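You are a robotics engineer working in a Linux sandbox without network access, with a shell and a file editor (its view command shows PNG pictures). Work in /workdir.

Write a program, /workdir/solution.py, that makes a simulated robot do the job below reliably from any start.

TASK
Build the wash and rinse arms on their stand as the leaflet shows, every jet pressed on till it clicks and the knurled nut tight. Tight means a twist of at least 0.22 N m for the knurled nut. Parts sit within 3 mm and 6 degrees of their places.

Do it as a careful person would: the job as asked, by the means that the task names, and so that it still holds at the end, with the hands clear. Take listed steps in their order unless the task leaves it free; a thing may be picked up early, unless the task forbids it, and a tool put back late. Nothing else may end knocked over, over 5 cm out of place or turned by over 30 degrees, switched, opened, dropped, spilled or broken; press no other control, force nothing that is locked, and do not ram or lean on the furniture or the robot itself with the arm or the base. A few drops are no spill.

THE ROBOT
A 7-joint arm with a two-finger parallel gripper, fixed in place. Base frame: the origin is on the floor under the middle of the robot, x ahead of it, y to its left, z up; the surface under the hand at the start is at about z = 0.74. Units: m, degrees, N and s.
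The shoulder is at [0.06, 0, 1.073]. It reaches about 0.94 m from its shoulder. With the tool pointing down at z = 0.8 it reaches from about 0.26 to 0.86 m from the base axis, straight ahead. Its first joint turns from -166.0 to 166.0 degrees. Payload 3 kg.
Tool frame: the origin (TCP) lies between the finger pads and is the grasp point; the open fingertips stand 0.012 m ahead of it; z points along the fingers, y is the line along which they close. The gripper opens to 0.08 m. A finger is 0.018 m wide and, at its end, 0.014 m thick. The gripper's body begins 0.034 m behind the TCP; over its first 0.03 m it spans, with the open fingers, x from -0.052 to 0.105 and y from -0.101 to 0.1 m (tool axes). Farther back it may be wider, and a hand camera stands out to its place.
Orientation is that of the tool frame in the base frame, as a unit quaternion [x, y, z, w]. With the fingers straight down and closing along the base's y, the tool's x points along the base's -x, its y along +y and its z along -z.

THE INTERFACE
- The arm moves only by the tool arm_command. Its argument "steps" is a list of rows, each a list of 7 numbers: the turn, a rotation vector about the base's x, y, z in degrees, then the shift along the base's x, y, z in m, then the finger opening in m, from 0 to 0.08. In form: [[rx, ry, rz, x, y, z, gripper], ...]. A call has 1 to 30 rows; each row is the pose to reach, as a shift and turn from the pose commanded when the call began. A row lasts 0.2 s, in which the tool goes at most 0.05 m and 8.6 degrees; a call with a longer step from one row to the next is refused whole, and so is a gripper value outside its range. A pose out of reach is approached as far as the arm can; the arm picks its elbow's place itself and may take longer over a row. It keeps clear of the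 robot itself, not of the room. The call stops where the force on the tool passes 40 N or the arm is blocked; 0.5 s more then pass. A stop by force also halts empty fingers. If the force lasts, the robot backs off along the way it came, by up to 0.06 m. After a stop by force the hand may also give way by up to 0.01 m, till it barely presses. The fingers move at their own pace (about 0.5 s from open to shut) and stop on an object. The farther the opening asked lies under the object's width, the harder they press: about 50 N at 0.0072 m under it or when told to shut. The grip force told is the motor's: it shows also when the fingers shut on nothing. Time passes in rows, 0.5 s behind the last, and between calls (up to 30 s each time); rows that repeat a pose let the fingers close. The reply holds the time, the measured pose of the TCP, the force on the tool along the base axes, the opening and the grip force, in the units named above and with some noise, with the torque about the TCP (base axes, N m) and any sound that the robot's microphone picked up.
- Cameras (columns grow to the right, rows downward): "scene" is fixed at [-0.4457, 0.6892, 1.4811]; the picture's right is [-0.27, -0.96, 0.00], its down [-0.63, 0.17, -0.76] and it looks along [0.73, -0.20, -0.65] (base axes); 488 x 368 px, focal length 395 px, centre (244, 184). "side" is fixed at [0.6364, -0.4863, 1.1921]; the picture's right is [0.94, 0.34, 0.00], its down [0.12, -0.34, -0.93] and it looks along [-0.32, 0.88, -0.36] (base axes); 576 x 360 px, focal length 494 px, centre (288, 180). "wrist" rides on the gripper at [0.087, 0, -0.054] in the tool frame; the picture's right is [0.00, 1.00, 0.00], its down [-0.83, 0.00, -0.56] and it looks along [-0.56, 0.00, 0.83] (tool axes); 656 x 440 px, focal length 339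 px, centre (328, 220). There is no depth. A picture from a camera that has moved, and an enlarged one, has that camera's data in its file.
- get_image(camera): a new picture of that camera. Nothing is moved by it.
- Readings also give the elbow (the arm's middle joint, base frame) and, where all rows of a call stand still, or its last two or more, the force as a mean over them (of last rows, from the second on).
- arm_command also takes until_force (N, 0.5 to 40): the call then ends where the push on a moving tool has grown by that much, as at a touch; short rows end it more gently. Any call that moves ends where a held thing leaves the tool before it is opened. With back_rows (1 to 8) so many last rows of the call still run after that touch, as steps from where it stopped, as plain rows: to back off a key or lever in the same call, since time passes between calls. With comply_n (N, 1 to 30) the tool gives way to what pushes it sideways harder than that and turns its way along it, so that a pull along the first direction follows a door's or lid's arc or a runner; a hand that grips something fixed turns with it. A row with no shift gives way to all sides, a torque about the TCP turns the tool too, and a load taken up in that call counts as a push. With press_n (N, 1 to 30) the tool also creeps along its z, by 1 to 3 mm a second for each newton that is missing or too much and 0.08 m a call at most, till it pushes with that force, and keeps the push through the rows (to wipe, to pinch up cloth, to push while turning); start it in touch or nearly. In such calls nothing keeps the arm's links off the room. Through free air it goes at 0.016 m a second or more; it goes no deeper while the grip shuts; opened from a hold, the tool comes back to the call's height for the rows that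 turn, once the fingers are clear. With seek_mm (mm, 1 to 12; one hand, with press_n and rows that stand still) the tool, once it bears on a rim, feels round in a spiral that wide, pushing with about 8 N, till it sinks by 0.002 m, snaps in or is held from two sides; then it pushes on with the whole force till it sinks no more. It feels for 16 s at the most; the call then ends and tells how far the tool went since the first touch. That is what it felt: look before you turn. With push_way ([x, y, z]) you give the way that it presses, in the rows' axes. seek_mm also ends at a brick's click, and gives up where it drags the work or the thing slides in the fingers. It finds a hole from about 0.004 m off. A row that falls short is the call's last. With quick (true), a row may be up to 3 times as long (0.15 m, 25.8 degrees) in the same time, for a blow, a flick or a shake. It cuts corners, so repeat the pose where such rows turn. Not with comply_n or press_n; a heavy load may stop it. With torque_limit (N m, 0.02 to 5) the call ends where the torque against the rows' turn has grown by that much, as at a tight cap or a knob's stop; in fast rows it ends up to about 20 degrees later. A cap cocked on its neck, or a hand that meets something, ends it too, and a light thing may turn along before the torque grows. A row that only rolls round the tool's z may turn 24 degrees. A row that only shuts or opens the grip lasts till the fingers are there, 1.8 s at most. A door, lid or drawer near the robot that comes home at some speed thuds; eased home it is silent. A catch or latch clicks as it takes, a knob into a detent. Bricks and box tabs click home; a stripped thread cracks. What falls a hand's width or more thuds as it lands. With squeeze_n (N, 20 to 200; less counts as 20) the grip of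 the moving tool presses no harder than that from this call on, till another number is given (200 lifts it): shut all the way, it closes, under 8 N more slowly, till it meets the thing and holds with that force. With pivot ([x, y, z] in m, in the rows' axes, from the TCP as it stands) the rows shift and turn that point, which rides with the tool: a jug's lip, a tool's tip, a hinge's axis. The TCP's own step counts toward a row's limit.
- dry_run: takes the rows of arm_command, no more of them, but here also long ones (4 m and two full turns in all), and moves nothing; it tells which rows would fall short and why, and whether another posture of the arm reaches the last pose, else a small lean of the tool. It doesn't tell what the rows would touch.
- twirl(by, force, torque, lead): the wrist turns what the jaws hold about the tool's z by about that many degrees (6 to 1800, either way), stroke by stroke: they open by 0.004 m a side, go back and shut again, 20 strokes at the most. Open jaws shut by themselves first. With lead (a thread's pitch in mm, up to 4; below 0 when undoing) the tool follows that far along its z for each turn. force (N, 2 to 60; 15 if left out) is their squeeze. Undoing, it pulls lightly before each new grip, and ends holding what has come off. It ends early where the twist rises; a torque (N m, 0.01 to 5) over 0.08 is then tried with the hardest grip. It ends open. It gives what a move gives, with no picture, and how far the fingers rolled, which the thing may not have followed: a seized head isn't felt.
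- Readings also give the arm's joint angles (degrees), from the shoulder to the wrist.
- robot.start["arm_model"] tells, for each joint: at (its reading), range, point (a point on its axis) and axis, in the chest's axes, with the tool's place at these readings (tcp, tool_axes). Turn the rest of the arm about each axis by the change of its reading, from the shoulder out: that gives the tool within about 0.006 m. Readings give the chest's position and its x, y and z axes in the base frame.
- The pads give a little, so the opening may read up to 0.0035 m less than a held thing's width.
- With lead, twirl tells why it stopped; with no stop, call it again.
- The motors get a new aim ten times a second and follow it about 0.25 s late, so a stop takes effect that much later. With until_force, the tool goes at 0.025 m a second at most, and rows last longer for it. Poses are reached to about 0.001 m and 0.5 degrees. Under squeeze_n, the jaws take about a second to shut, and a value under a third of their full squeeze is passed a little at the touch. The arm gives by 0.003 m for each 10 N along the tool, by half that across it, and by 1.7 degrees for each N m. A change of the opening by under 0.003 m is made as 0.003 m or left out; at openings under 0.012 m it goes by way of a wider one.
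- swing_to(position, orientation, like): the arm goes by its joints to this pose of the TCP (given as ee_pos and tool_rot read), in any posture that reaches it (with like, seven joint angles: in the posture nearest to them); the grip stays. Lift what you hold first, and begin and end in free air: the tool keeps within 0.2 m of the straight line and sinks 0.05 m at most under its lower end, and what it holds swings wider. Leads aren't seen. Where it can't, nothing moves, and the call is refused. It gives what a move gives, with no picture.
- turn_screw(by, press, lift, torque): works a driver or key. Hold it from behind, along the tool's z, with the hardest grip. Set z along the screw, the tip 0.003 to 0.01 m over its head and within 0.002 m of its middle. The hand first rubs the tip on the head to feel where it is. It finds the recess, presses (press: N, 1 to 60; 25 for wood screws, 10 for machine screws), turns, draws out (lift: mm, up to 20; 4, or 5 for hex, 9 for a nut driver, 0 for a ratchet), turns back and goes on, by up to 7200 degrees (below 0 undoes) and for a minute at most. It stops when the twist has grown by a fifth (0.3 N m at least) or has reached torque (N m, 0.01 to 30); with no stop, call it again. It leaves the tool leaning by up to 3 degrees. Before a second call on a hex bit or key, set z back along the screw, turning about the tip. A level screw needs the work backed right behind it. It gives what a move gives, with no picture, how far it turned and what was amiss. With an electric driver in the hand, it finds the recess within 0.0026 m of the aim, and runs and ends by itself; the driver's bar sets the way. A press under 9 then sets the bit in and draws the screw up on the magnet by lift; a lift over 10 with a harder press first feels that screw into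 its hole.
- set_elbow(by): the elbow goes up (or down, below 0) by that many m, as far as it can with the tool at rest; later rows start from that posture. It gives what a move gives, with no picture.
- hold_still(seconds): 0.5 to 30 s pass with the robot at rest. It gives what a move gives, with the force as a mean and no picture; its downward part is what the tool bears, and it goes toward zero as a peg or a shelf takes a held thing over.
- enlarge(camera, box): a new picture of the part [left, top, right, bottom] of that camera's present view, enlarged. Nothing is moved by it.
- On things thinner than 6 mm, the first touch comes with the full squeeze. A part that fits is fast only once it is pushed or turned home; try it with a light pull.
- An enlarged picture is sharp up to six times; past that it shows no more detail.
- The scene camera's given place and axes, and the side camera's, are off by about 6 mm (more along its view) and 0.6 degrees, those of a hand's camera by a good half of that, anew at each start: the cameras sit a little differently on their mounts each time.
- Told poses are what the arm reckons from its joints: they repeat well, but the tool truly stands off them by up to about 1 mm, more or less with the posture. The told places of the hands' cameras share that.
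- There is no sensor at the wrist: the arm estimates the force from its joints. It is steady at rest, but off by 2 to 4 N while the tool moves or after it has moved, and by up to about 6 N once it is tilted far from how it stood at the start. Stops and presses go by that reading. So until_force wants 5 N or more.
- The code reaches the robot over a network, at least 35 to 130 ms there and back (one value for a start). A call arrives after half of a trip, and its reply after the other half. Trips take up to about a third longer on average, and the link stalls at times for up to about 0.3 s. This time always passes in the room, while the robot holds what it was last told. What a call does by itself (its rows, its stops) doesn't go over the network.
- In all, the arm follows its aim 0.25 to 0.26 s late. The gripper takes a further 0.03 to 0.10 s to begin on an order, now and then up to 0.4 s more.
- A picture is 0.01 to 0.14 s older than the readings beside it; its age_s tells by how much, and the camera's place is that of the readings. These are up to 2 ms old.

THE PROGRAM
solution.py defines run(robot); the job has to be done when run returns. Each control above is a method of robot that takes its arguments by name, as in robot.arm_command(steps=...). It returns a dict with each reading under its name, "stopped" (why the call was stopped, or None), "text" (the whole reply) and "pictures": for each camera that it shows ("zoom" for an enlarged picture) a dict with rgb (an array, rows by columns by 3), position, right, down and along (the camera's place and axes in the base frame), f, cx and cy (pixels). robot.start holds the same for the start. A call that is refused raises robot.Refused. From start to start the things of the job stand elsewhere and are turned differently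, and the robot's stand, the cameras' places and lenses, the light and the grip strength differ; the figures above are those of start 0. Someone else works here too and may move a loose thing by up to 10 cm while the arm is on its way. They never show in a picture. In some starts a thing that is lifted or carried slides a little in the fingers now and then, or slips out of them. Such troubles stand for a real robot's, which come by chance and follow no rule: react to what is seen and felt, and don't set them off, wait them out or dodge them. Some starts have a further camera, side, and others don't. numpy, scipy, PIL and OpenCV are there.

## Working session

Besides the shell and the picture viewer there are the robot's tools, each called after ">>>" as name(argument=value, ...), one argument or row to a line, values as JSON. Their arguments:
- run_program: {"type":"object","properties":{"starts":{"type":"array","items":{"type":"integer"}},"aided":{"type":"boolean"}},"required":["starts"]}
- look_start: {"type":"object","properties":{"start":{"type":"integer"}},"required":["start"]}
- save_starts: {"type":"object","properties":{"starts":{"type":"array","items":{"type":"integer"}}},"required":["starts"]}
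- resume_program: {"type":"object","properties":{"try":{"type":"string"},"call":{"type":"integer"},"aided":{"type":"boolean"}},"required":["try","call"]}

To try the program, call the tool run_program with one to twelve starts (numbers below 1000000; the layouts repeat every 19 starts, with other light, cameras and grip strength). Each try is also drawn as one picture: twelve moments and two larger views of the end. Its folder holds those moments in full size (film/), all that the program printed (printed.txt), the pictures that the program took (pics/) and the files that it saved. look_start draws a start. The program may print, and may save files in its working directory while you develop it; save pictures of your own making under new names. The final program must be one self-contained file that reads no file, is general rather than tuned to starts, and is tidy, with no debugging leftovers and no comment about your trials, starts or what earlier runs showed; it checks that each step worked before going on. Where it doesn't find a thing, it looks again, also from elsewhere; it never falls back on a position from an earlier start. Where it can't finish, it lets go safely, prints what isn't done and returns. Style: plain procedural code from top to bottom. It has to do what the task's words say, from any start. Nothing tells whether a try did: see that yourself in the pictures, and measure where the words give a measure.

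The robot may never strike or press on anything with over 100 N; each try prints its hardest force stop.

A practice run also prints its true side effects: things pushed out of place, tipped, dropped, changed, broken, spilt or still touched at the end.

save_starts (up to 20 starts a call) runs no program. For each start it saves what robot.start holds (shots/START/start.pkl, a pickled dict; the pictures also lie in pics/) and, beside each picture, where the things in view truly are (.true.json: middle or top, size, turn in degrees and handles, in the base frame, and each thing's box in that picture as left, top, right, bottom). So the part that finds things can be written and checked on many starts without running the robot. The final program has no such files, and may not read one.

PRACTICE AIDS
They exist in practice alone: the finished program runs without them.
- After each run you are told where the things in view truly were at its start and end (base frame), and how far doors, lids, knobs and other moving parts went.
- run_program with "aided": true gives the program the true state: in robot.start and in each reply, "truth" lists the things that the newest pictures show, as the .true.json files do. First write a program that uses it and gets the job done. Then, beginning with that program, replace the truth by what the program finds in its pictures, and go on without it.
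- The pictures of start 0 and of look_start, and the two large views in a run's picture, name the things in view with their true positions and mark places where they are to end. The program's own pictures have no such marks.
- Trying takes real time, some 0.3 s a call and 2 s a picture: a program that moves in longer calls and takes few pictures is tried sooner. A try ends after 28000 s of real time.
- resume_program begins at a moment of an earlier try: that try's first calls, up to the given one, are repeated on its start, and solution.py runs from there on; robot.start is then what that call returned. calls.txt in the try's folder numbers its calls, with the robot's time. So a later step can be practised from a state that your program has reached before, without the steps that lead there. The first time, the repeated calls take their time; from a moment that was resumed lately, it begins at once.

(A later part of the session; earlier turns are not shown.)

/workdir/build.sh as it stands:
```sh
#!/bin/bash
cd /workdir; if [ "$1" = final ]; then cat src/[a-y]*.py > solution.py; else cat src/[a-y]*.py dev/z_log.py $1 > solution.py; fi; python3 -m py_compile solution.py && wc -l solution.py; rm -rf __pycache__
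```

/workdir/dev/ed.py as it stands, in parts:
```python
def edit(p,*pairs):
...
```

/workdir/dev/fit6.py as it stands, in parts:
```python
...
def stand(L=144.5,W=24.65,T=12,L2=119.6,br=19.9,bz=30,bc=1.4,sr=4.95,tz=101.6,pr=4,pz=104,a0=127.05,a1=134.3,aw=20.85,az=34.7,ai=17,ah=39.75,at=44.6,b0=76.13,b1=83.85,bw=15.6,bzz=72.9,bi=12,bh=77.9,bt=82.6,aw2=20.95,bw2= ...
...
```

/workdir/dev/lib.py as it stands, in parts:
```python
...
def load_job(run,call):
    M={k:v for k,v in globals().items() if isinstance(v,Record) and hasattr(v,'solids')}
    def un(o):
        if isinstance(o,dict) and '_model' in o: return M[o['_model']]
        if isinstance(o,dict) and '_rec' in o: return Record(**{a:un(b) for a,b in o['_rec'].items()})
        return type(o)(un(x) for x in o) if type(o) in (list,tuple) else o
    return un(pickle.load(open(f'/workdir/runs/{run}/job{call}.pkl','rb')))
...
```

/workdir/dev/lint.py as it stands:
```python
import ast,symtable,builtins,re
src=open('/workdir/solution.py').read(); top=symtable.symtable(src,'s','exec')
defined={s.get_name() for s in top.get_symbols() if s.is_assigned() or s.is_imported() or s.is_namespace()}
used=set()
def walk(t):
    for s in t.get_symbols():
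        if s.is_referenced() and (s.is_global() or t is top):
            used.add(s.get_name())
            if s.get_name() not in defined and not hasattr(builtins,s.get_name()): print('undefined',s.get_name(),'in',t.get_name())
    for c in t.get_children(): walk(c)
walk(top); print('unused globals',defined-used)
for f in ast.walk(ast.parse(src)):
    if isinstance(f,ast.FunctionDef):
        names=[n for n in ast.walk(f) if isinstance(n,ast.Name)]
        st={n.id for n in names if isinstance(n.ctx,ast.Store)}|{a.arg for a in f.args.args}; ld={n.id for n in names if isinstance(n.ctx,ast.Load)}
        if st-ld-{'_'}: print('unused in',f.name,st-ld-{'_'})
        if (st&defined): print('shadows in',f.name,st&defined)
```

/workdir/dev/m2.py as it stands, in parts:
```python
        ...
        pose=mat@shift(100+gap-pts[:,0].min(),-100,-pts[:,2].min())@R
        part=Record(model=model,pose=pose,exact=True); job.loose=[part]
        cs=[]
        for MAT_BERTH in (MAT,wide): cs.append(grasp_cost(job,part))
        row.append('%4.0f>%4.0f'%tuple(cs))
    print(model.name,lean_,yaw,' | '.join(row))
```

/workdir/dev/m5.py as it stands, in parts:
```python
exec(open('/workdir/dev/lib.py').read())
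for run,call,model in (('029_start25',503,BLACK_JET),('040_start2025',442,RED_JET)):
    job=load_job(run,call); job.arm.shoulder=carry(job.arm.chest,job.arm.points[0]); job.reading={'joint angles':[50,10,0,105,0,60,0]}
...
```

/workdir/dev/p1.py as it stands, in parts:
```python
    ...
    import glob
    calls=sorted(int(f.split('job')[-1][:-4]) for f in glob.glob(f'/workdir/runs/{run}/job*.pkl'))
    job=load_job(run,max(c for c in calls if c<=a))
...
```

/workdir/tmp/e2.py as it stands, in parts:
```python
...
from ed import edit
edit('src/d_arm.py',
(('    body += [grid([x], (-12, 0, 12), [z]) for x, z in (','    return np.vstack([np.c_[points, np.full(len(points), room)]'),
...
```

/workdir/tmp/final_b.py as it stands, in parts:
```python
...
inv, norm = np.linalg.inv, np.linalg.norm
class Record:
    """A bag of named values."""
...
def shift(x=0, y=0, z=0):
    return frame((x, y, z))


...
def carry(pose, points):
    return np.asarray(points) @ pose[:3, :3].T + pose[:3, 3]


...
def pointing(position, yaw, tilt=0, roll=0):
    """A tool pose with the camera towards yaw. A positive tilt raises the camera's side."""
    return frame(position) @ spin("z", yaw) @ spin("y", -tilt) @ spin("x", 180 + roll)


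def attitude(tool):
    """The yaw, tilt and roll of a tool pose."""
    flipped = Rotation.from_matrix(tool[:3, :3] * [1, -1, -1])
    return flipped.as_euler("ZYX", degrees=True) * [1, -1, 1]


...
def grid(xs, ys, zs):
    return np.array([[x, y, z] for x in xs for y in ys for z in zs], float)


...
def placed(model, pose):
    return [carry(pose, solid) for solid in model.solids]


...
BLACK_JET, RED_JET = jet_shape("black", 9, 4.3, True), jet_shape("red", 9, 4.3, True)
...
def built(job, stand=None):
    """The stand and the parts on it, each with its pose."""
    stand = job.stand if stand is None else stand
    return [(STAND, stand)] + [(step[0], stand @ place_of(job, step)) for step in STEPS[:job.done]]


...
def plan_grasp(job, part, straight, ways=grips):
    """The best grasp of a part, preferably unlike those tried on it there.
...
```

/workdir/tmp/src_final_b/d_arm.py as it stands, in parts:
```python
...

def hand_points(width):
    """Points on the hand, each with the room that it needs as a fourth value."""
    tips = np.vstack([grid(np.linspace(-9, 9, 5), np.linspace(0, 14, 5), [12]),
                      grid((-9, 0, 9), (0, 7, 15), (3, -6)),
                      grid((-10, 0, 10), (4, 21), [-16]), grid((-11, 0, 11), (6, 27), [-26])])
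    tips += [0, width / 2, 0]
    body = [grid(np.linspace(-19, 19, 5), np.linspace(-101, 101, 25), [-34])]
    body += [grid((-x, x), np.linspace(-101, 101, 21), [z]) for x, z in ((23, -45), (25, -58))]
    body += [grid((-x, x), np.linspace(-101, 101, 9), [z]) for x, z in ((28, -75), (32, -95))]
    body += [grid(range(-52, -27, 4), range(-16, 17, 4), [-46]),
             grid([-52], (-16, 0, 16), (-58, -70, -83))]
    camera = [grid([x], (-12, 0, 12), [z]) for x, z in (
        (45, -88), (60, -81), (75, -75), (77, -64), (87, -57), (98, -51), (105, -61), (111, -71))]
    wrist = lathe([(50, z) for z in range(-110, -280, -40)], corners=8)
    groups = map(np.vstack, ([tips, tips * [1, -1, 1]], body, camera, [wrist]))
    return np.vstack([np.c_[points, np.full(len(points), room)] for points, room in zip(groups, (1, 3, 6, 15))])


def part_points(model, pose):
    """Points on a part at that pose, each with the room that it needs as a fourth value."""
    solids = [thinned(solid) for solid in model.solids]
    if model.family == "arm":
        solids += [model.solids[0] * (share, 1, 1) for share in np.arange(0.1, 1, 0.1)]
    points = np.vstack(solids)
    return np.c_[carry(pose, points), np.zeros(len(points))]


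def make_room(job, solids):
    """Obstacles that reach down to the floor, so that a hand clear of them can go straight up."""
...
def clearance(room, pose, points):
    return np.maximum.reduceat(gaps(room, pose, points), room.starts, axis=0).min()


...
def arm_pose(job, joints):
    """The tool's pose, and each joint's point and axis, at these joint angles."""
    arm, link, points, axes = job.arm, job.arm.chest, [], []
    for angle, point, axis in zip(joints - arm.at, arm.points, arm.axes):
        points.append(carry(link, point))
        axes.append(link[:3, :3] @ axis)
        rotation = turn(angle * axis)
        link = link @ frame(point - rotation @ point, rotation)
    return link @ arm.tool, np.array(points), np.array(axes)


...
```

View /workdir/runs/048_start3013/film.png

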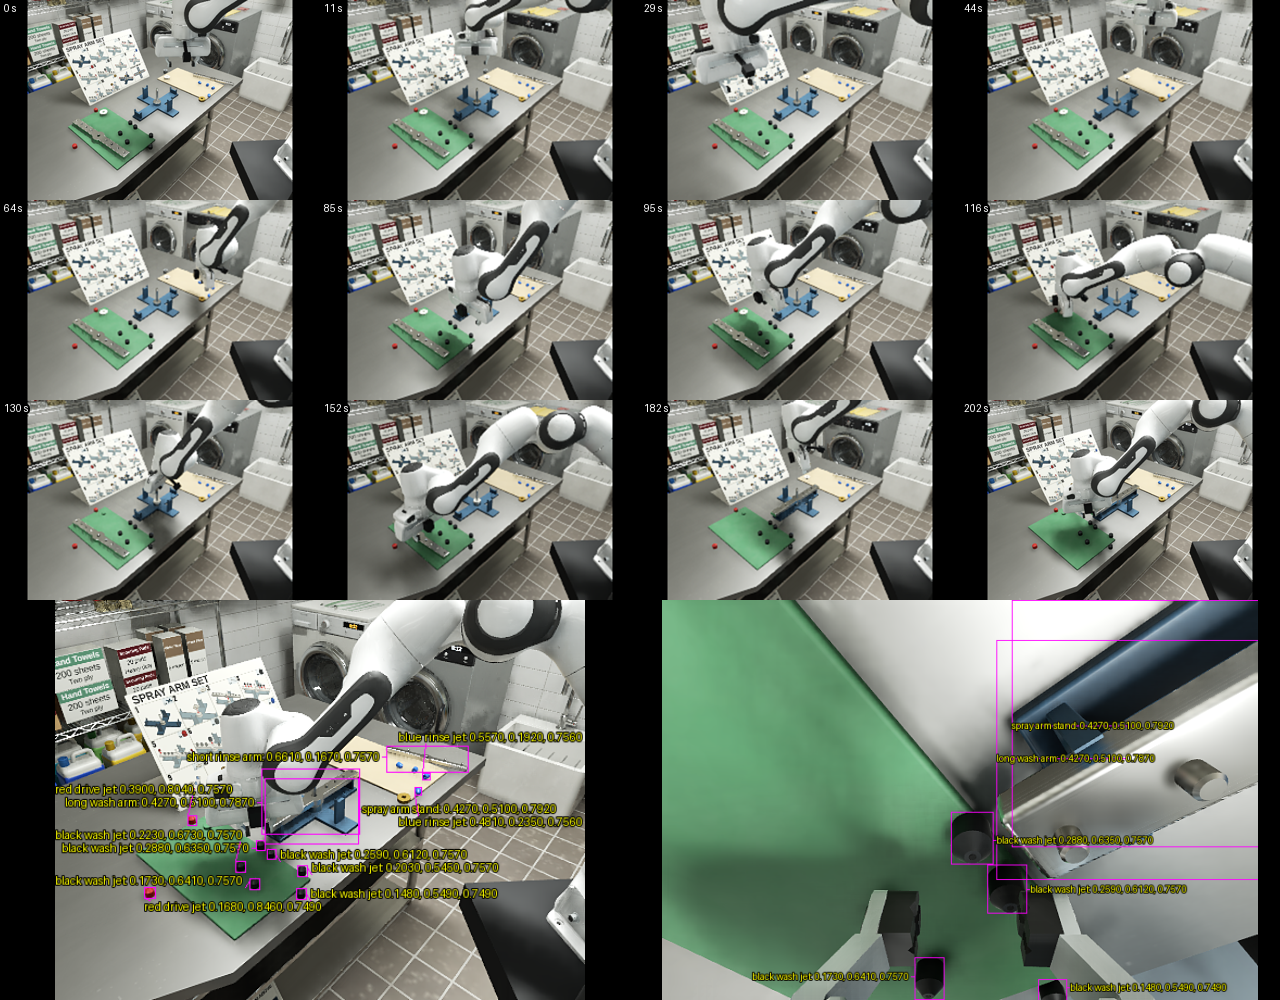

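```bash
cd /workdir; python3 - <<'P'
import sys; sys.path.insert(0,'dev')
from ed import edit
edit('src/d_arm.py',
('''                      grid((-9, 0, 9), (0, 7, 15), (3, -6)),
                      grid((-10, 0, 10), (4, 21), [-16]), grid((-11, 0, 11), (6, 27), [-26])])
    tips += [0, width / 2, 0]
''','''                      grid((-9, 0, 9), (0, 7, 15), (3, -6))]) + [0, width / 2, 0]
    roots = np.vstack([grid(np.linspace(-x, x, 5), np.linspace(inner, outer, 6), [z])
                       for x, inner, outer, z in ((10, 4, 21, -16), (11, 6, 27, -26))]) + [0, width / 2, 0]
'''),
('''    groups = map(np.vstack, ([tips, tips * [1, -1, 1]], body, camera, [wrist]))
    return np.vstack([np.c_[points, np.full(len(points), room)] for points, room in zip(groups, (1, 3, 6, 15))])
''','''    groups = {1: [tips, tips * [1, -1, 1]], 2.5: [roots, roots * [1, -1, 1]], 3: body, 6: camera, 15: [wrist]}
    return np.vstack([np.c_[points, np.full(len(points), room)] for room in groups for points in groups[room]])
'''))
P
cat > tmp/m7.py <<'P'
exec(open('/workdir/dev/lib.py').read())
new=hand_points
old_src=open('/workdir/tmp/src_final_b/d_arm.py').read()
a=old_src.index('def hand_points'); b=old_src.index('def part_points'); exec(old_src[a:b]); old=hand_points
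run='040_start2025'
call=sorted(int(f.split('job')[-1][:-4]) for f in glob.glob(f'/workdir/runs/{run}/job*.pkl'))
for c in call:
    job=load_job(run,c)
    if job.done==2: break
job.arm.shoulder=carry(job.arm.chest,job.arm.points[0]); job.reading={'joint angles':[50,10,0,105,0,60,0]}; job.tried=[]
part=min((p for p in job.loose if p.model is BLACK_JET),key=lambda p:norm((p.pose-job.stand)[:2,3])); part.exact=True
part.pose=job.stand@shift(-186.8,-6.7,17.5)
for name,hand_points in (('old',old),('new',new)):
  for yaw in (10,100,190,280):
    job.aim=pointing(job.aim[:3,3],yaw); t=time.time()
    g=plan_grasp(job,part,False)
    fine=np.vstack([grid(np.linspace(-x,x,21),np.linspace(i,o,22),[z]) for x,i,o,z in ((9,0,14,12),(10,4,21,-16),(11,6,27,-26))])+[0,g.opening/2,0]
    fine=np.vstack([fine,fine*[1,-1,1]]); fine=np.c_[fine,np.zeros(len(fine))]
    room=make_room(Record(table=0),placed(*built(job)[-1]))
    print(name,'%.0f'%g.cost,attitude(inv(job.stand)@g.tool),g.opening,'true gap %.1f'%clearance(room,g.tool,fine),'%.1fs'%(time.time()-t))
P
python3 tmp/m7.py; awk 'length>114' src/*.py
```

```text
old 4 [45. -0. -0.] 34.0 true gap 0.8 0.3s
old 5 [-150.   -0.    0.] 34.0 true gap 5.4 0.4s
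old 4 [-135.   -0.    0.] 34.0 true gap 0.8 0.2s
old 5 [45. -0. -0.] 34.0 true gap 0.8 0.7s
new 7 [45. -0. -0.] 34.0 true gap 2.5 0.5s
new 5 [-150.   -0.    0.] 34.0 true gap 5.4 0.6s
new 4 [-150.   -0.    0.] 34.0 true gap 5.4 0.5s
new 6 [-150.   -0.    0.] 34.0 true gap 5.4 1.4s
```

```bash
cd /workdir; python3 - <<'P'
s=open('/workdir/tmp/m7.py').read()
s=s[:s.index("for name,hand_points")]+'''
job.loose=[part]
room=make_room(Record(table=0),placed(*built(job)[-1]))
for name,hand_points in (('old',old),('new',new)):
  out=[];rng=np.random.default_rng(1)
  for k in range(60):
    part.pose=job.stand@shift(rng.uniform(-195,-178),rng.uniform(-25,25),17.5)
    job.aim=pointing(job.aim[:3,3],rng.uniform(0,360))
    try: g=plan_grasp(job,part,False)
    except Setback: out.append((np.nan,np.inf)); continue
    fine=np.vstack([grid(np.linspace(-x,x,21),np.linspace(i,o,22),[z]) for x,i,o,z in ((9,0,14,12),(10,4,21,-16),(11,6,27,-26))])+[0,g.opening/2,0]
    fine=np.vstack([fine,fine*[1,-1,1]]); fine=np.c_[fine,np.zeros(len(fine))]
    out.append((clearance(room,g.tool,fine),g.cost))
  out=np.array(out); print(name,np.sort(out[:,0])[:8],np.sort(out[:,1])[-6:])
'''
exec(s)
P
./build.sh
```

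```text
old [-0.25 -0.12 -0.04  0.32  0.38  0.64  0.78  1.  ] [7.31 7.5  7.56 7.82 7.82 8.22]
new [2.3  2.48 2.51 2.71 3.2  3.22 3.22 3.22] [ 7.82  7.82  7.98 10.6  11.93 11.97]
1888 solution.py
```

```bash
cd /workdir; ./build.sh final; python3 dev/lint.py | grep -v "{'x'}"; cp solution.py tmp/final_c.py; rm -rf tmp/src_final_c; cp -r src tmp/src_final_c
```

```text
1793 solution.py
unused globals {'run'}
```

>>> run_program(
  starts=[3014,3015,3016,3017,3018,3019,3020,3032,3027,3022,3025,3030],
  aided=false,
)

```text
start 3014: the program ran to its end; ended at 1318 s after 877 calls; force stops 0; side effects: none; picture: runs/049_start3014/film.png
truly, at the start (base frame, m): spray arm stand middle [0.244, 0.512, 0.792], turned -2.0 degrees; thrust washer middle [0.037, 0.643, 0.758], turned -2.0 degrees; long wash arm middle [-0.09, 0.523, 0.76], turned 88.0 degrees; spacer bush middle [0.512, 0.717, 0.752], turned -173.0 degrees; short rinse arm middle [0.607, 0.518, 0.758], turned 88.0 degrees; thrust washer middle [0.49, 0.648, 0.758], turned -2.0 degrees; black wash jet middle [-0.152, 0.457, 0.749], turned 91.0 degrees; black wash jet middle [-0.05, 0.338, 0.749], turned -180.0 degrees; black wash jet middle [0.025, 0.509, 0.757], turned -9.0 degrees; black wash jet middle [-0.154, 0.511, 0.749], turned -72.0 degrees; black wash jet middle [-0.034, 0.413, 0.757], turned 18.0 degrees; black wash jet middle [0.02, 0.421, 0.757], turned -2.0 degrees; red drive jet middle [0.014, 0.81, 0.749], turned 102.0 degrees; red drive jet middle [-0.007, 0.633, 0.757], turned 114.0 degrees; blue rinse jet middle [0.576, 0.371, 0.756], turned -125.0 degrees; blue rinse jet middle [0.551, 0.502, 0.756], turned -32.0 degrees
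truly, at the end (base frame, m): spray arm stand middle [0.244, 0.511, 0.792], turned -2.0 degrees; thrust washer middle [0.244, 0.512, 0.772], turned -76.0 degrees; long wash arm middle [0.243, 0.511, 0.787], turned -2.0 degrees; spacer bush middle [0.244, 0.511, 0.802], turned -129.0 degrees; short rinse arm middle [0.244, 0.511, 0.823], turned 89.0 degrees; thrust washer middle [0.244, 0.512, 0.828], turned -40.0 degrees; black wash jet middle [0.13, 0.515, 0.801], turned -93.0 degrees; black wash jet middle [0.196, 0.513, 0.801], turned 81.0 degrees; black wash jet middle [0.29, 0.51, 0.801], turned 22.0 degrees; black wash jet middle [0.163, 0.514, 0.801], turned 119.0 degrees; black wash jet middle [0.356, 0.508, 0.801], turned 40.0 degrees; black wash jet middle [0.323, 0.509, 0.801], turned 20.0 degrees; red drive jet middle [0.095, 0.516, 0.801], turned -125.0 degrees; red drive jet middle [0.391, 0.507, 0.801], turned 139.0 degrees; blue rinse jet middle [0.243, 0.456, 0.835], turned -138.0 degrees; blue rinse jet middle [0.245, 0.566, 0.835], turned 126.0 degrees
All parts are on, and the nut is tight.

start 3015: the program ran to its end; ended at 1348 s after 880 calls; force stops 0; side effects: none; picture: runs/049_start3015/film.png
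truly, at the start (base frame, m): spray arm stand middle [0.354, 0.406, 0.792], turned -40.0 degrees; thrust washer middle [0.297, 0.693, 0.758], turned -45.0 degrees; long wash arm middle [0.122, 0.691, 0.76], turned 45.0 degrees; spacer bush middle [0.577, 0.463, 0.751], turned 141.0 degrees; short rinse arm middle [0.576, 0.115, 0.758], turned 16.0 degrees; thrust washer middle [0.622, 0.368, 0.758], turned -45.0 degrees; black wash jet middle [0.108, 0.556, 0.757], turned 28.0 degrees; black wash jet middle [0.191, 0.539, 0.757], turned 172.0 degrees; black wash jet middle [0.185, 0.66, 0.757], turned -142.0 degrees; black wash jet middle [0.105, 0.602, 0.757], turned -37.0 degrees; black wash jet middle [0.264, 0.614, 0.757], turned 142.0 degrees; black wash jet middle [0.104, 0.49, 0.757], turned -104.0 degrees; red drive jet middle [0.079, 0.794, 0.749], turned -40.0 degrees; red drive jet middle [0.237, 0.726, 0.757], turned 70.0 degrees; blue rinse jet middle [0.488, 0.227, 0.756], turned 145.0 degrees; blue rinse jet middle [0.528, 0.314, 0.756], turned 78.0 degrees
truly, at the end (base frame, m): spray arm stand middle [0.354, 0.406, 0.792], turned -40.0 degrees; thrust washer middle [0.354, 0.406, 0.828], turned -125.0 degrees; long wash arm middle [0.353, 0.406, 0.787], turned -40.0 degrees; spacer bush middle [0.354, 0.406, 0.802], turned 98.0 degrees; short rinse arm middle [0.353, 0.405, 0.823], turned 50.0 degrees; thrust washer middle [0.353, 0.406, 0.772], turned -80.0 degrees; black wash jet middle [0.317, 0.436, 0.801], turned -140.0 degrees; black wash jet middle [0.389, 0.376, 0.801], turned 176.0 degrees; black wash jet middle [0.44, 0.334, 0.801], turned -140.0 degrees; black wash jet middle [0.292, 0.457, 0.801], turned 153.0 degrees; black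 wash jet middle [0.415, 0.355, 0.801], turned 157.0 degrees; black wash jet middle [0.266, 0.478, 0.801], turned 94.0 degrees; red drive jet middle [0.239, 0.501, 0.801], turned 154.0 degrees; red drive jet middle [0.467, 0.311, 0.801], turned 68.0 degrees; blue rinse jet middle [0.42, 0.486, 0.835], turned -126.0 degrees; blue rinse jet middle [0.286, 0.324, 0.835], turned 29.0 degrees
Step 5: the black jet has been moved
All parts are on, and the nut is tight.

start 3016: the program ran to its end; ended at 1331 s after 885 calls; force stops 0; side effects: none; picture: runs/049_start3016/film.png
truly, at the start (base frame, m): spray arm stand middle [0.424, 0.426, 0.792], turned -45.0 degrees; thrust washer middle [0.332, 0.658, 0.758], turned -45.0 degrees; long wash arm middle [0.098, 0.665, 0.758], turned 45.0 degrees; spacer bush middle [0.73, 0.375, 0.751], turned 164.0 degrees; short rinse arm middle [0.747, 0.22, 0.758], turned -116.0 degrees; thrust washer middle [0.656, 0.337, 0.758], turned -47.0 degrees; black wash jet middle [0.063, 0.465, 0.749], turned 10.0 degrees; black wash jet middle [0.125, 0.602, 0.757], turned 9.0 degrees; black wash jet middle [0.134, 0.552, 0.757], turned -72.0 degrees; black wash jet middle [0.326, 0.598, 0.757], turned 0.0 degrees; black wash jet middle [0.216, 0.463, 0.749], turned 43.0 degrees; black wash jet middle [0.175, 0.541, 0.757], turned 46.0 degrees; red drive jet middle [0.267, 0.698, 0.757], turned 104.0 degrees; red drive jet middle [0.276, 0.601, 0.757], turned -45.0 degrees; blue rinse jet middle [0.556, 0.177, 0.756], turned -110.0 degrees; blue rinse jet middle [0.553, 0.05, 0.756], turned -9.0 degrees
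truly, at the end (base frame, m): spray arm stand middle [0.424, 0.426, 0.792], turned -45.0 degrees; thrust washer middle [0.424, 0.426, 0.828], turned -132.0 degrees; long wash arm middle [0.424, 0.427, 0.787], turned 136.0 degrees; spacer bush middle [0.424, 0.426, 0.802], turned 120.0 degrees; short rinse arm middle [0.424, 0.426, 0.823], turned -134.0 degrees; thrust washer middle [0.424, 0.426, 0.772], turned -82.0 degrees; black wash jet middle [0.343, 0.506, 0.801], turned -125.0 degrees; black wash jet middle [0.367, 0.483, 0.801], turned -166.0 degrees; black wash jet middle [0.505, 0.348, 0.801], turned -88.0 degrees; black wash jet middle [0.458, 0.394, 0.801], turned 5.0 degrees; black wash jet middle [0.481, 0.371, 0.801], turned 52.0 degrees; black wash jet middle [0.39, 0.46, 0.801], turned -127.0 degrees; red drive jet middle [0.318, 0.53, 0.801], turned -46.0 degrees; red drive jet middle [0.53, 0.323, 0.801], turned -42.0 degrees; blue rinse jet middle [0.462, 0.465, 0.835], turned 23.0 degrees; blue rinse jet middle [0.351, 0.35, 0.835], turned -44.0 degrees
Step 5: the black jet has been moved
All parts are on, and the nut is tight.

start 3017: the program ran to its end; ended at 1308 s after 860 calls; force stops 0; side effects: none; picture: runs/049_start3017/film.png
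truly, at the start (base frame, m): spray arm stand middle [0.426, 0.535, 0.792], turned -46.0 degrees; thrust washer middle [0.332, 0.799, 0.758], turned -45.0 degrees; long wash arm middle [0.158, 0.797, 0.76], turned 45.0 degrees; spacer bush middle [0.736, 0.498, 0.751], turned 86.0 degrees; short rinse arm middle [0.582, 0.288, 0.758], turned 48.0 degrees; thrust washer middle [0.658, 0.474, 0.758], turned -45.0 degrees; black wash jet middle [0.268, 0.691, 0.757], turned 153.0 degrees; black wash jet middle [0.205, 0.701, 0.757], turned -136.0 degrees; black wash jet middle [0.245, 0.638, 0.749], turned -78.0 degrees; black wash jet middle [0.169, 0.565, 0.749], turned 151.0 degrees; black wash jet middle [0.215, 0.75, 0.757], turned -58.0 degrees; black wash jet middle [0.148, 0.7, 0.757], turned -169.0 degrees; red drive jet middle [0.269, 0.819, 0.757], turned 137.0 degrees; red drive jet middle [0.276, 0.742, 0.757], turned -45.0 degrees; blue rinse jet middle [0.771, 0.274, 0.748], turned -137.0 degrees; blue rinse jet middle [0.438, 0.296, 0.756], turned -43.0 degrees
truly, at the end (base frame, m): spray arm stand middle [0.426, 0.535, 0.792], turned -46.0 degrees; thrust washer middle [0.426, 0.535, 0.828], turned -86.0 degrees; long wash arm middle [0.427, 0.534, 0.787], turned -46.0 degrees; spacer bush middle [0.425, 0.535, 0.802], turned 63.0 degrees; short rinse arm middle [0.426, 0.534, 0.823], turned 44.0 degrees; thrust washer middle [0.426, 0.535, 0.772], turned -87.0 degrees; black wash jet middle [0.482, 0.477, 0.801], turned 156.0 degrees; black wash jet middle [0.394, 0.568, 0.801], turned 41.0 degrees; black wash jet middle [0.459, 0.501, 0.801], turned -82.0 degrees; black wash jet middle [0.505, 0.453, 0.801], turned 154.0 degrees; black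 wash jet middle [0.371, 0.592, 0.801], turned 148.0 degrees; black wash jet middle [0.348, 0.616, 0.801], turned 41.0 degrees; red drive jet middle [0.324, 0.641, 0.801], turned 50.0 degrees; red drive jet middle [0.529, 0.428, 0.801], turned -44.0 degrees; blue rinse jet middle [0.35, 0.462, 0.835], turned 156.0 degrees; blue rinse jet middle [0.501, 0.607, 0.835], turned 96.0 degrees
All parts are on, and the nut is tight.

start 3018: the program ran to its end; ended at 1469 s after 923 calls; force stops 0; side effects: none; picture: runs/049_start3018/film.png
truly, at the start (base frame, m): spray arm stand middle [0.469, 0.38, 0.792], turned -41.0 degrees; thrust washer middle [0.403, 0.658, 0.758], turned -45.0 degrees; long wash arm middle [0.228, 0.655, 0.76], turned 45.0 degrees; spacer bush middle [0.702, 0.225, 0.759], turned -158.0 degrees; short rinse arm middle [0.725, 0.154, 0.758], turned 45.0 degrees; thrust washer middle [0.727, 0.328, 0.758], turned -45.0 degrees; black wash jet middle [0.264, 0.566, 0.757], turned 75.0 degrees; black wash jet middle [0.25, 0.43, 0.749], turned -36.0 degrees; black wash jet middle [0.182, 0.526, 0.757], turned 6.0 degrees; black wash jet middle [0.375, 0.534, 0.749], turned 94.0 degrees; black wash jet middle [0.271, 0.622, 0.757], turned 129.0 degrees; black wash jet middle [0.343, 0.524, 0.749], turned 49.0 degrees; red drive jet middle [0.452, 0.721, 0.749], turned -73.0 degrees; red drive jet middle [0.38, 0.74, 0.757], turned -36.0 degrees; blue rinse jet middle [0.86, 0.171, 0.748], turned 98.0 degrees; blue rinse jet middle [0.528, 0.125, 0.756], turned 37.0 degrees
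truly, at the end (base frame, m): spray arm stand middle [0.469, 0.38, 0.792], turned -41.0 degrees; thrust washer middle [0.469, 0.381, 0.828], turned -129.0 degrees; long wash arm middle [0.469, 0.381, 0.787], turned -41.0 degrees; spacer bush middle [0.469, 0.381, 0.802], turned 161.0 degrees; short rinse arm middle [0.469, 0.379, 0.823], turned 49.0 degrees; thrust washer middle [0.469, 0.38, 0.772], turned -82.0 degrees; black wash jet middle [0.433, 0.411, 0.801], turned -85.0 degrees; black wash jet middle [0.554, 0.307, 0.801], turned -26.0 degrees; black wash jet middle [0.383, 0.454, 0.801], turned -159.0 degrees; black wash jet middle [0.504, 0.35, 0.801], turned 27.0 degrees; black wash jet middle [0.408, 0.433, 0.801], turned -38.0 degrees; black wash jet middle [0.529, 0.329, 0.801], turned 58.0 degrees; red drive jet middle [0.581, 0.284, 0.801], turned -142.0 degrees; red drive jet middle [0.356, 0.477, 0.801], turned 180.0 degrees; blue rinse jet middle [0.4, 0.3, 0.835], turned 126.0 degrees; blue rinse jet middle [0.432, 0.338, 0.835], turned -12.0 degrees
Step 7: no black jet lies where one was seen
All parts are on, and the nut is tight.

start 3019: the program ran to its end; ended at 1457 s after 950 calls; force stops 0; side effects: none; picture: runs/049_start3019/film.png
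truly, at the start (base frame, m): spray arm stand middle [0.416, 0.402, 0.792], turned -48.0 degrees; thrust washer middle [0.332, 0.658, 0.758], turned -45.0 degrees; long wash arm middle [0.158, 0.655, 0.76], turned 45.0 degrees; spacer bush middle [0.727, 0.279, 0.759], turned 45.0 degrees; short rinse arm middle [0.623, 0.116, 0.758], turned 49.0 degrees; thrust washer middle [0.647, 0.336, 0.758], turned -44.0 degrees; black wash jet middle [0.209, 0.592, 0.757], turned 33.0 degrees; black wash jet middle [0.218, 0.449, 0.749], turned -88.0 degrees; black wash jet middle [0.035, 0.603, 0.749], turned -60.0 degrees; black wash jet middle [0.219, 0.536, 0.757], turned 65.0 degrees; black wash jet middle [0.175, 0.445, 0.757], turned -22.0 degrees; black wash jet middle [0.25, 0.493, 0.749], turned 47.0 degrees; red drive jet middle [0.369, 0.74, 0.749], turned 126.0 degrees; red drive jet middle [0.257, 0.685, 0.757], turned 74.0 degrees; blue rinse jet middle [0.618, 0.198, 0.756], turned -123.0 degrees; blue rinse jet middle [0.505, 0.198, 0.756], turned 51.0 degrees
truly, at the end (base frame, m): spray arm stand middle [0.416, 0.402, 0.792], turned -48.0 degrees; thrust washer middle [0.415, 0.402, 0.828], turned -126.0 degrees; long wash arm middle [0.416, 0.401, 0.787], turned -48.0 degrees; spacer bush middle [0.416, 0.402, 0.802], turned -1.0 degrees; short rinse arm middle [0.415, 0.401, 0.823], turned 42.0 degrees; thrust washer middle [0.416, 0.402, 0.772], turned -90.0 degrees; black wash jet middle [0.385, 0.436, 0.801], turned -98.0 degrees; black wash jet middle [0.448, 0.367, 0.801], turned -160.0 degrees; black wash jet middle [0.341, 0.485, 0.801], turned 142.0 degrees; black wash jet middle [0.47, 0.342, 0.801], turned 73.0 degrees; black wash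 jet middle [0.492, 0.318, 0.801], turned -19.0 degrees; black wash jet middle [0.363, 0.461, 0.801], turned -132.0 degrees; red drive jet middle [0.317, 0.511, 0.801], turned -13.0 degrees; red drive jet middle [0.515, 0.292, 0.801], turned 69.0 degrees; blue rinse jet middle [0.375, 0.364, 0.835], turned 174.0 degrees; blue rinse jet middle [0.456, 0.438, 0.835], turned -138.0 degrees
Step 11: no bush lies where one was seen
All parts are on, and the nut is tight.

start 3020: the program ran to its end; ended at 1319 s after 886 calls; force stops 0; side effects: none; picture: runs/049_start3020/film.png
truly, at the start (base frame, m): spray arm stand middle [0.499, 0.347, 0.792], turned -53.0 degrees; thrust washer middle [0.403, 0.587, 0.758], turned -45.0 degrees; long wash arm middle [0.228, 0.585, 0.76], turned 45.0 degrees; spacer bush middle [0.812, 0.265, 0.751], turned -158.0 degrees; short rinse arm middle [0.767, 0.052, 0.758], turned -117.0 degrees; thrust washer middle [0.733, 0.247, 0.758], turned -48.0 degrees; black wash jet middle [0.131, 0.559, 0.749], turned -66.0 degrees; black wash jet middle [0.164, 0.614, 0.749], turned -13.0 degrees; black wash jet middle [0.358, 0.488, 0.757], turned -36.0 degrees; black wash jet middle [0.28, 0.458, 0.757], turned -42.0 degrees; black wash jet middle [0.426, 0.509, 0.749], turned 168.0 degrees; black wash jet middle [0.163, 0.439, 0.757], turned -20.0 degrees; red drive jet middle [0.216, 0.704, 0.749], turned 8.0 degrees; red drive jet middle [0.361, 0.65, 0.757], turned -173.0 degrees; blue rinse jet middle [0.609, 0.085, 0.756], turned -9.0 degrees; blue rinse jet middle [0.571, -0.014, 0.756], turned -45.0 degrees
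truly, at the end (base frame, m): spray arm stand middle [0.499, 0.347, 0.792], turned -53.0 degrees; thrust washer middle [0.499, 0.347, 0.828], turned -129.0 degrees; long wash arm middle [0.499, 0.348, 0.787], turned 128.0 degrees; spacer bush middle [0.499, 0.347, 0.802], turned 173.0 degrees; short rinse arm middle [0.499, 0.347, 0.823], turned -142.0 degrees; thrust washer middle [0.5, 0.347, 0.772], turned -91.0 degrees; black wash jet middle [0.45, 0.411, 0.801], turned 127.0 degrees; black wash jet middle [0.43, 0.437, 0.801], turned -61.0 degrees; black wash jet middle [0.528, 0.311, 0.801], turned -26.0 degrees; black wash jet middle [0.548, 0.285, 0.801], turned -32.0 degrees; black wash jet middle [0.568, 0.258, 0.801], turned -123.0 degrees; black wash jet middle [0.47, 0.385, 0.801], turned 174.0 degrees; red drive jet middle [0.409, 0.465, 0.801], turned -149.0 degrees; red drive jet middle [0.589, 0.231, 0.801], turned -174.0 degrees; blue rinse jet middle [0.455, 0.313, 0.835], turned -90.0 degrees; blue rinse jet middle [0.416, 0.282, 0.835], turned 66.0 degrees
All parts are on, and the nut is tight.

start 3032: the program ran to its end; ended at 1324 s after 842 calls; force stops 0; side effects: none; picture: runs/049_start3032/film.png
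truly, at the start (base frame, m): spray arm stand middle [0.427, 0.51, 0.792], turned -44.0 degrees; thrust washer middle [0.368, 0.764, 0.758], turned -45.0 degrees; long wash arm middle [0.205, 0.758, 0.76], turned 49.0 degrees; spacer bush middle [0.778, 0.441, 0.751], turned 139.0 degrees; short rinse arm middle [0.661, 0.167, 0.757], turned 61.0 degrees; thrust washer middle [0.693, 0.439, 0.758], turned -45.0 degrees; black wash jet middle [0.172, 0.641, 0.757], turned -97.0 degrees; black wash jet middle [0.203, 0.545, 0.757], turned -109.0 degrees; black wash jet middle [0.148, 0.549, 0.749], turned -96.0 degrees; black wash jet middle [0.259, 0.612, 0.757], turned 77.0 degrees; black wash jet middle [0.288, 0.635, 0.757], turned 23.0 degrees; black wash jet middle [0.223, 0.673, 0.757], turned 88.0 degrees; red drive jet middle [0.167, 0.846, 0.749], turned 57.0 degrees; red drive jet middle [0.389, 0.804, 0.757], turned -166.0 degrees; blue rinse jet middle [0.557, 0.192, 0.756], turned 53.0 degrees; blue rinse jet middle [0.481, 0.235, 0.756], turned 80.0 degrees
truly, at the end (base frame, m): spray arm stand middle [0.427, 0.51, 0.792], turned -44.0 degrees; thrust washer middle [0.427, 0.51, 0.772], turned -109.0 degrees; long wash arm middle [0.427, 0.511, 0.787], turned -44.0 degrees; spacer bush middle [0.428, 0.51, 0.802], turned 136.0 degrees; short rinse arm middle [0.427, 0.51, 0.823], turned 46.0 degrees; thrust washer middle [0.428, 0.51, 0.828], turned -80.0 degrees; black wash jet middle [0.346, 0.589, 0.801], turned 114.0 degrees; black wash jet middle [0.508, 0.432, 0.801], turned -103.0 degrees; black wash jet middle [0.369, 0.566, 0.801], turned -164.0 degrees; black wash jet middle [0.484, 0.455, 0.801], turned 78.0 degrees; black wash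 jet middle [0.461, 0.478, 0.801], turned 164.0 degrees; black wash jet middle [0.393, 0.543, 0.801], turned -67.0 degrees; red drive jet middle [0.321, 0.614, 0.801], turned -57.0 degrees; red drive jet middle [0.533, 0.408, 0.801], turned -111.0 degrees; blue rinse jet middle [0.354, 0.434, 0.835], turned 90.0 degrees; blue rinse jet middle [0.465, 0.549, 0.835], turned 146.0 degrees
All parts are on, and the nut is tight.

start 3027: the program ran to its end; ended at 1606 s after 975 calls; force stops 0; side effects: none; picture: runs/049_start3027/film.png
truly, at the start (base frame, m): spray arm stand middle [0.605, 0.152, 0.792], turned -92.0 degrees; thrust washer middle [0.75, 0.38, 0.758], turned -90.0 degrees; long wash arm middle [0.625, 0.502, 0.76], turned 0.0 degrees; spacer bush middle [0.685, -0.06, 0.759], turned -66.0 degrees; short rinse arm middle [0.609, -0.195, 0.758], turned -4.0 degrees; thrust washer middle [0.742, -0.082, 0.758], turned -94.0 degrees; black wash jet middle [0.714, 0.317, 0.749], turned -179.0 degrees; black wash jet middle [0.605, 0.345, 0.757], turned -151.0 degrees; black wash jet middle [0.428, 0.354, 0.749], turned 113.0 degrees; black wash jet middle [0.619, 0.552, 0.749], turned 135.0 degrees; black wash jet middle [0.53, 0.376, 0.757], turned 73.0 degrees; black wash jet middle [0.506, 0.33, 0.749], turned 106.0 degrees; red drive jet middle [0.682, 0.608, 0.749], turned -6.0 degrees; red drive jet middle [0.84, 0.376, 0.749], turned -5.0 degrees; blue rinse jet middle [0.581, -0.019, 0.749], turned 119.0 degrees; blue rinse jet middle [0.575, -0.123, 0.756], turned -76.0 degrees
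truly, at the end (base frame, m): spray arm stand middle [0.605, 0.152, 0.792], turned -92.0 degrees; thrust washer middle [0.605, 0.151, 0.772], turned -164.0 degrees; long wash arm middle [0.605, 0.152, 0.787], turned -92.0 degrees; spacer bush middle [0.604, 0.151, 0.802], turned -125.0 degrees; short rinse arm middle [0.604, 0.152, 0.823], turned -2.0 degrees; thrust washer middle [0.604, 0.151, 0.828], turned -138.0 degrees; black wash jet middle [0.602, 0.072, 0.801], turned 141.0 degrees; black wash jet middle [0.603, 0.105, 0.801], turned 169.0 degrees; black wash jet middle [0.608, 0.232, 0.801], turned -73.0 degrees; black wash jet middle [0.609, 0.265, 0.801], turned -7.0 degrees; black wash jet middle [0.606, 0.199, 0.801], turned -87.0 degrees; black wash jet middle [0.601, 0.039, 0.801], turned 100.0 degrees; red drive jet middle [0.61, 0.3, 0.801], turned 162.0 degrees; red drive jet middle [0.6, 0.004, 0.801], turned -42.0 degrees; blue rinse jet middle [0.659, 0.15, 0.835], turned -30.0 degrees; blue rinse jet middle [0.549, 0.153, 0.835], turned -158.0 degrees
Step 1: the blue jet has been moved
All parts are on, and the nut is tight.

start 3022: the program ran to its end; ended at 1671 s after 1095 calls; force stops 0; side effects: none; picture: runs/049_start3022/film.png
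truly, at the start (base frame, m): spray arm stand middle [0.478, 0.327, 0.792], turned -36.0 degrees; thrust washer middle [0.403, 0.587, 0.758], turned -45.0 degrees; long wash arm middle [0.228, 0.585, 0.76], turned 45.0 degrees; spacer bush middle [0.684, 0.241, 0.759], turned 129.0 degrees; short rinse arm middle [0.726, 0.087, 0.758], turned 45.0 degrees; thrust washer middle [0.728, 0.262, 0.758], turned -45.0 degrees; black wash jet middle [0.141, 0.592, 0.749], turned -159.0 degrees; black wash jet middle [0.274, 0.492, 0.757], turned 104.0 degrees; black wash jet middle [0.267, 0.349, 0.749], turned 122.0 degrees; black wash jet middle [0.162, 0.412, 0.757], turned -145.0 degrees; black wash jet middle [0.219, 0.484, 0.757], turned -31.0 degrees; black wash jet middle [0.353, 0.466, 0.749], turned -133.0 degrees; red drive jet middle [0.231, 0.685, 0.749], turned -73.0 degrees; red drive jet middle [0.377, 0.648, 0.757], turned 156.0 degrees; blue rinse jet middle [0.819, 0.11, 0.748], turned -43.0 degrees; blue rinse jet middle [0.771, 0.06, 0.748], turned -134.0 degrees
truly, at the end (base frame, m): spray arm stand middle [0.478, 0.326, 0.792], turned -36.0 degrees; thrust washer middle [0.478, 0.327, 0.828], turned -101.0 degrees; long wash arm middle [0.478, 0.327, 0.787], turned -36.0 degrees; spacer bush middle [0.477, 0.327, 0.802], turned 105.0 degrees; short rinse arm middle [0.477, 0.326, 0.823], turned 54.0 degrees; thrust washer middle [0.478, 0.327, 0.772], turned -84.0 degrees; black wash jet middle [0.387, 0.394, 0.801], turned 12.0 degrees; black wash jet middle [0.542, 0.279, 0.801], turned 130.0 degrees; black wash jet middle [0.569, 0.26, 0.801], turned -17.0 degrees; black wash jet middle [0.413, 0.374, 0.801], turned 44.0 degrees; black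 wash jet middle [0.44, 0.355, 0.801], turned 152.0 degrees; black wash jet middle [0.516, 0.299, 0.801], turned -108.0 degrees; red drive jet middle [0.359, 0.414, 0.801], turned 141.0 degrees; red drive jet middle [0.597, 0.239, 0.801], turned -153.0 degrees; blue rinse jet middle [0.415, 0.241, 0.835], turned 131.0 degrees; blue rinse jet middle [0.445, 0.282, 0.835], turned 46.0 degrees
Step 4: the part left the fingers
Step 8: the part left the fingers
Step 12: the short arm has been moved
All parts are on, and the nut is tight.

start 3025: the program ran to its end; ended at 1353 s after 855 calls; force stops 0; side effects: none; picture: runs/049_start3025/film.png
truly, at the start (base frame, m): spray arm stand middle [0.249, 0.548, 0.792], turned 0.0 degrees; thrust washer middle [-0.013, 0.636, 0.758], turned 4.0 degrees; long wash arm middle [-0.126, 0.503, 0.76], turned 94.0 degrees; spacer bush middle [0.429, 0.669, 0.755], turned 10.0 degrees; short rinse arm middle [0.628, 0.534, 0.758], turned -179.0 degrees; thrust washer middle [0.48, 0.65, 0.758], turned 0.0 degrees; black wash jet middle [-0.025, 0.428, 0.757], turned 7.0 degrees; black wash jet middle [0.01, 0.353, 0.757], turned 133.0 degrees; black wash jet middle [0.066, 0.356, 0.749], turned -87.0 degrees; black wash jet middle [-0.077, 0.474, 0.757], turned -61.0 degrees; black wash jet middle [0.035, 0.48, 0.757], turned 30.0 degrees; black wash jet middle [-0.021, 0.533, 0.757], turned -47.0 degrees; red drive jet middle [-0.016, 0.771, 0.749], turned 8.0 degrees; red drive jet middle [0.024, 0.742, 0.749], turned -77.0 degrees; blue rinse jet middle [0.66, 0.6, 0.748], turned -21.0 degrees; blue rinse jet middle [0.453, 0.377, 0.756], turned 149.0 degrees
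truly, at the end (base frame, m): spray arm stand middle [0.248, 0.548, 0.792], turned 0.0 degrees; thrust washer middle [0.249, 0.548, 0.828], turned -82.0 degrees; long wash arm middle [0.248, 0.548, 0.787], turned 0.0 degrees; spacer bush middle [0.248, 0.547, 0.802], turned -57.0 degrees; short rinse arm middle [0.248, 0.547, 0.823], turned 90.0 degrees; thrust washer middle [0.248, 0.547, 0.772], turned -37.0 degrees; black wash jet middle [0.201, 0.548, 0.801], turned -166.0 degrees; black wash jet middle [0.168, 0.547, 0.801], turned -16.0 degrees; black wash jet middle [0.328, 0.548, 0.801], turned 9.0 degrees; black wash jet middle [0.135, 0.547, 0.801], turned 139.0 degrees; black wash jet middle [0.295, 0.548, 0.801], turned 50.0 degrees; black wash jet middle [0.361, 0.548, 0.801], turned -27.0 degrees; red drive jet middle [0.1, 0.547, 0.801], turned -138.0 degrees; red drive jet middle [0.396, 0.549, 0.801], turned -68.0 degrees; blue rinse jet middle [0.249, 0.442, 0.835], turned -6.0 degrees; blue rinse jet middle [0.248, 0.652, 0.835], turned -46.0 degrees
All parts are on, and the nut is tight.

start 3030: the program ran to its end; ended at 1468 s after 968 calls; force stops 0; side effects: none; picture: runs/049_start3030/film.png
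truly, at the start (base frame, m): spray arm stand middle [0.354, 0.42, 0.792], turned -47.0 degrees; thrust washer middle [0.262, 0.658, 0.758], turned -45.0 degrees; long wash arm middle [0.087, 0.655, 0.76], turned 45.0 degrees; spacer bush middle [0.504, 0.342, 0.752], turned 40.0 degrees; short rinse arm middle [0.691, 0.216, 0.758], turned 144.0 degrees; thrust washer middle [0.587, 0.332, 0.758], turned -45.0 degrees; black wash jet middle [0.058, 0.43, 0.749], turned -147.0 degrees; black wash jet middle [0.047, 0.539, 0.757], turned -29.0 degrees; black wash jet middle [0.081, 0.555, 0.757], turned -45.0 degrees; black wash jet middle [0.004, 0.453, 0.749], turned -137.0 degrees; black wash jet middle [0.141, 0.617, 0.757], turned 59.0 degrees; black wash jet middle [0.096, 0.594, 0.757], turned -82.0 degrees; red drive jet middle [0.316, 0.747, 0.749], turned 125.0 degrees; red drive jet middle [0.226, 0.612, 0.757], turned 120.0 degrees; blue rinse jet middle [0.571, 0.202, 0.756], turned -95.0 degrees; blue rinse jet middle [0.411, 0.23, 0.748], turned 133.0 degrees
truly, at the end (base frame, m): spray arm stand middle [0.353, 0.42, 0.792], turned -47.0 degrees; thrust washer middle [0.354, 0.42, 0.828], turned -93.0 degrees; long wash arm middle [0.354, 0.42, 0.787], turned 132.0 degrees; spacer bush middle [0.353, 0.42, 0.802], turned -149.0 degrees; short rinse arm middle [0.353, 0.42, 0.823], turned 43.0 degrees; thrust washer middle [0.354, 0.421, 0.772], turned -74.0 degrees; black wash jet middle [0.408, 0.36, 0.801], turned 117.0 degrees; black wash jet middle [0.3, 0.479, 0.801], turned 164.0 degrees; black wash jet middle [0.322, 0.454, 0.801], turned 146.0 degrees; black wash jet middle [0.278, 0.503, 0.801], turned 132.0 degrees; black wash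 jet middle [0.386, 0.385, 0.801], turned 47.0 degrees; black wash jet middle [0.43, 0.336, 0.801], turned -104.0 degrees; red drive jet middle [0.254, 0.529, 0.801], turned -4.0 degrees; red drive jet middle [0.454, 0.31, 0.801], turned 110.0 degrees; blue rinse jet middle [0.276, 0.348, 0.835], turned -128.0 degrees; blue rinse jet middle [0.393, 0.457, 0.835], turned -54.0 degrees
Step 5: the black jet has been moved
Step 11: the part left the fingers
All parts are on, and the nut is tight.
```

```bash
cd /workdir; cmp solution.py runs/049_start3030/solution.py && echo "same as tested"; python3 -m py_compile solution.py && rm -rf __pycache__; grep -n -i -E "open\(|pickle|truth|imwrite|_log|start [0-9]|trial|debug|TODO" solution.py; awk 'length>114' solution.py | wc -l
python3 - <<'P'
import cv2,glob,numpy as np
ims=[]
for s in (3014,3015,3016,3017,3018,3019,3020,3032,3027,3022,3025,3030):
    key=lambda f:int(f.split('/')[-1].split('_')[0])
    w=sorted(glob.glob(f'runs/049_start{s}/pics/*_wrist.png'),key=key)[-1]
    z=sorted(glob.glob(f'runs/049_start{s}/pics/*_zoom.png'),key=key)[-1]
    im=np.hstack([cv2.resize(cv2.imread(w),(400,268)),cv2.resize(cv2.imread(z),(400,268))[:,66:334]])
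    cv2.putText(im,str(s),(4,20),0,0.7,(0,255,255),2); ims.append(im)
cv2.imwrite('tmp/ends049.png',np.vstack([np.hstack(ims[k:k+3]) for k in range(0,12,3)]))
P
```

```text
same as tested
0
```

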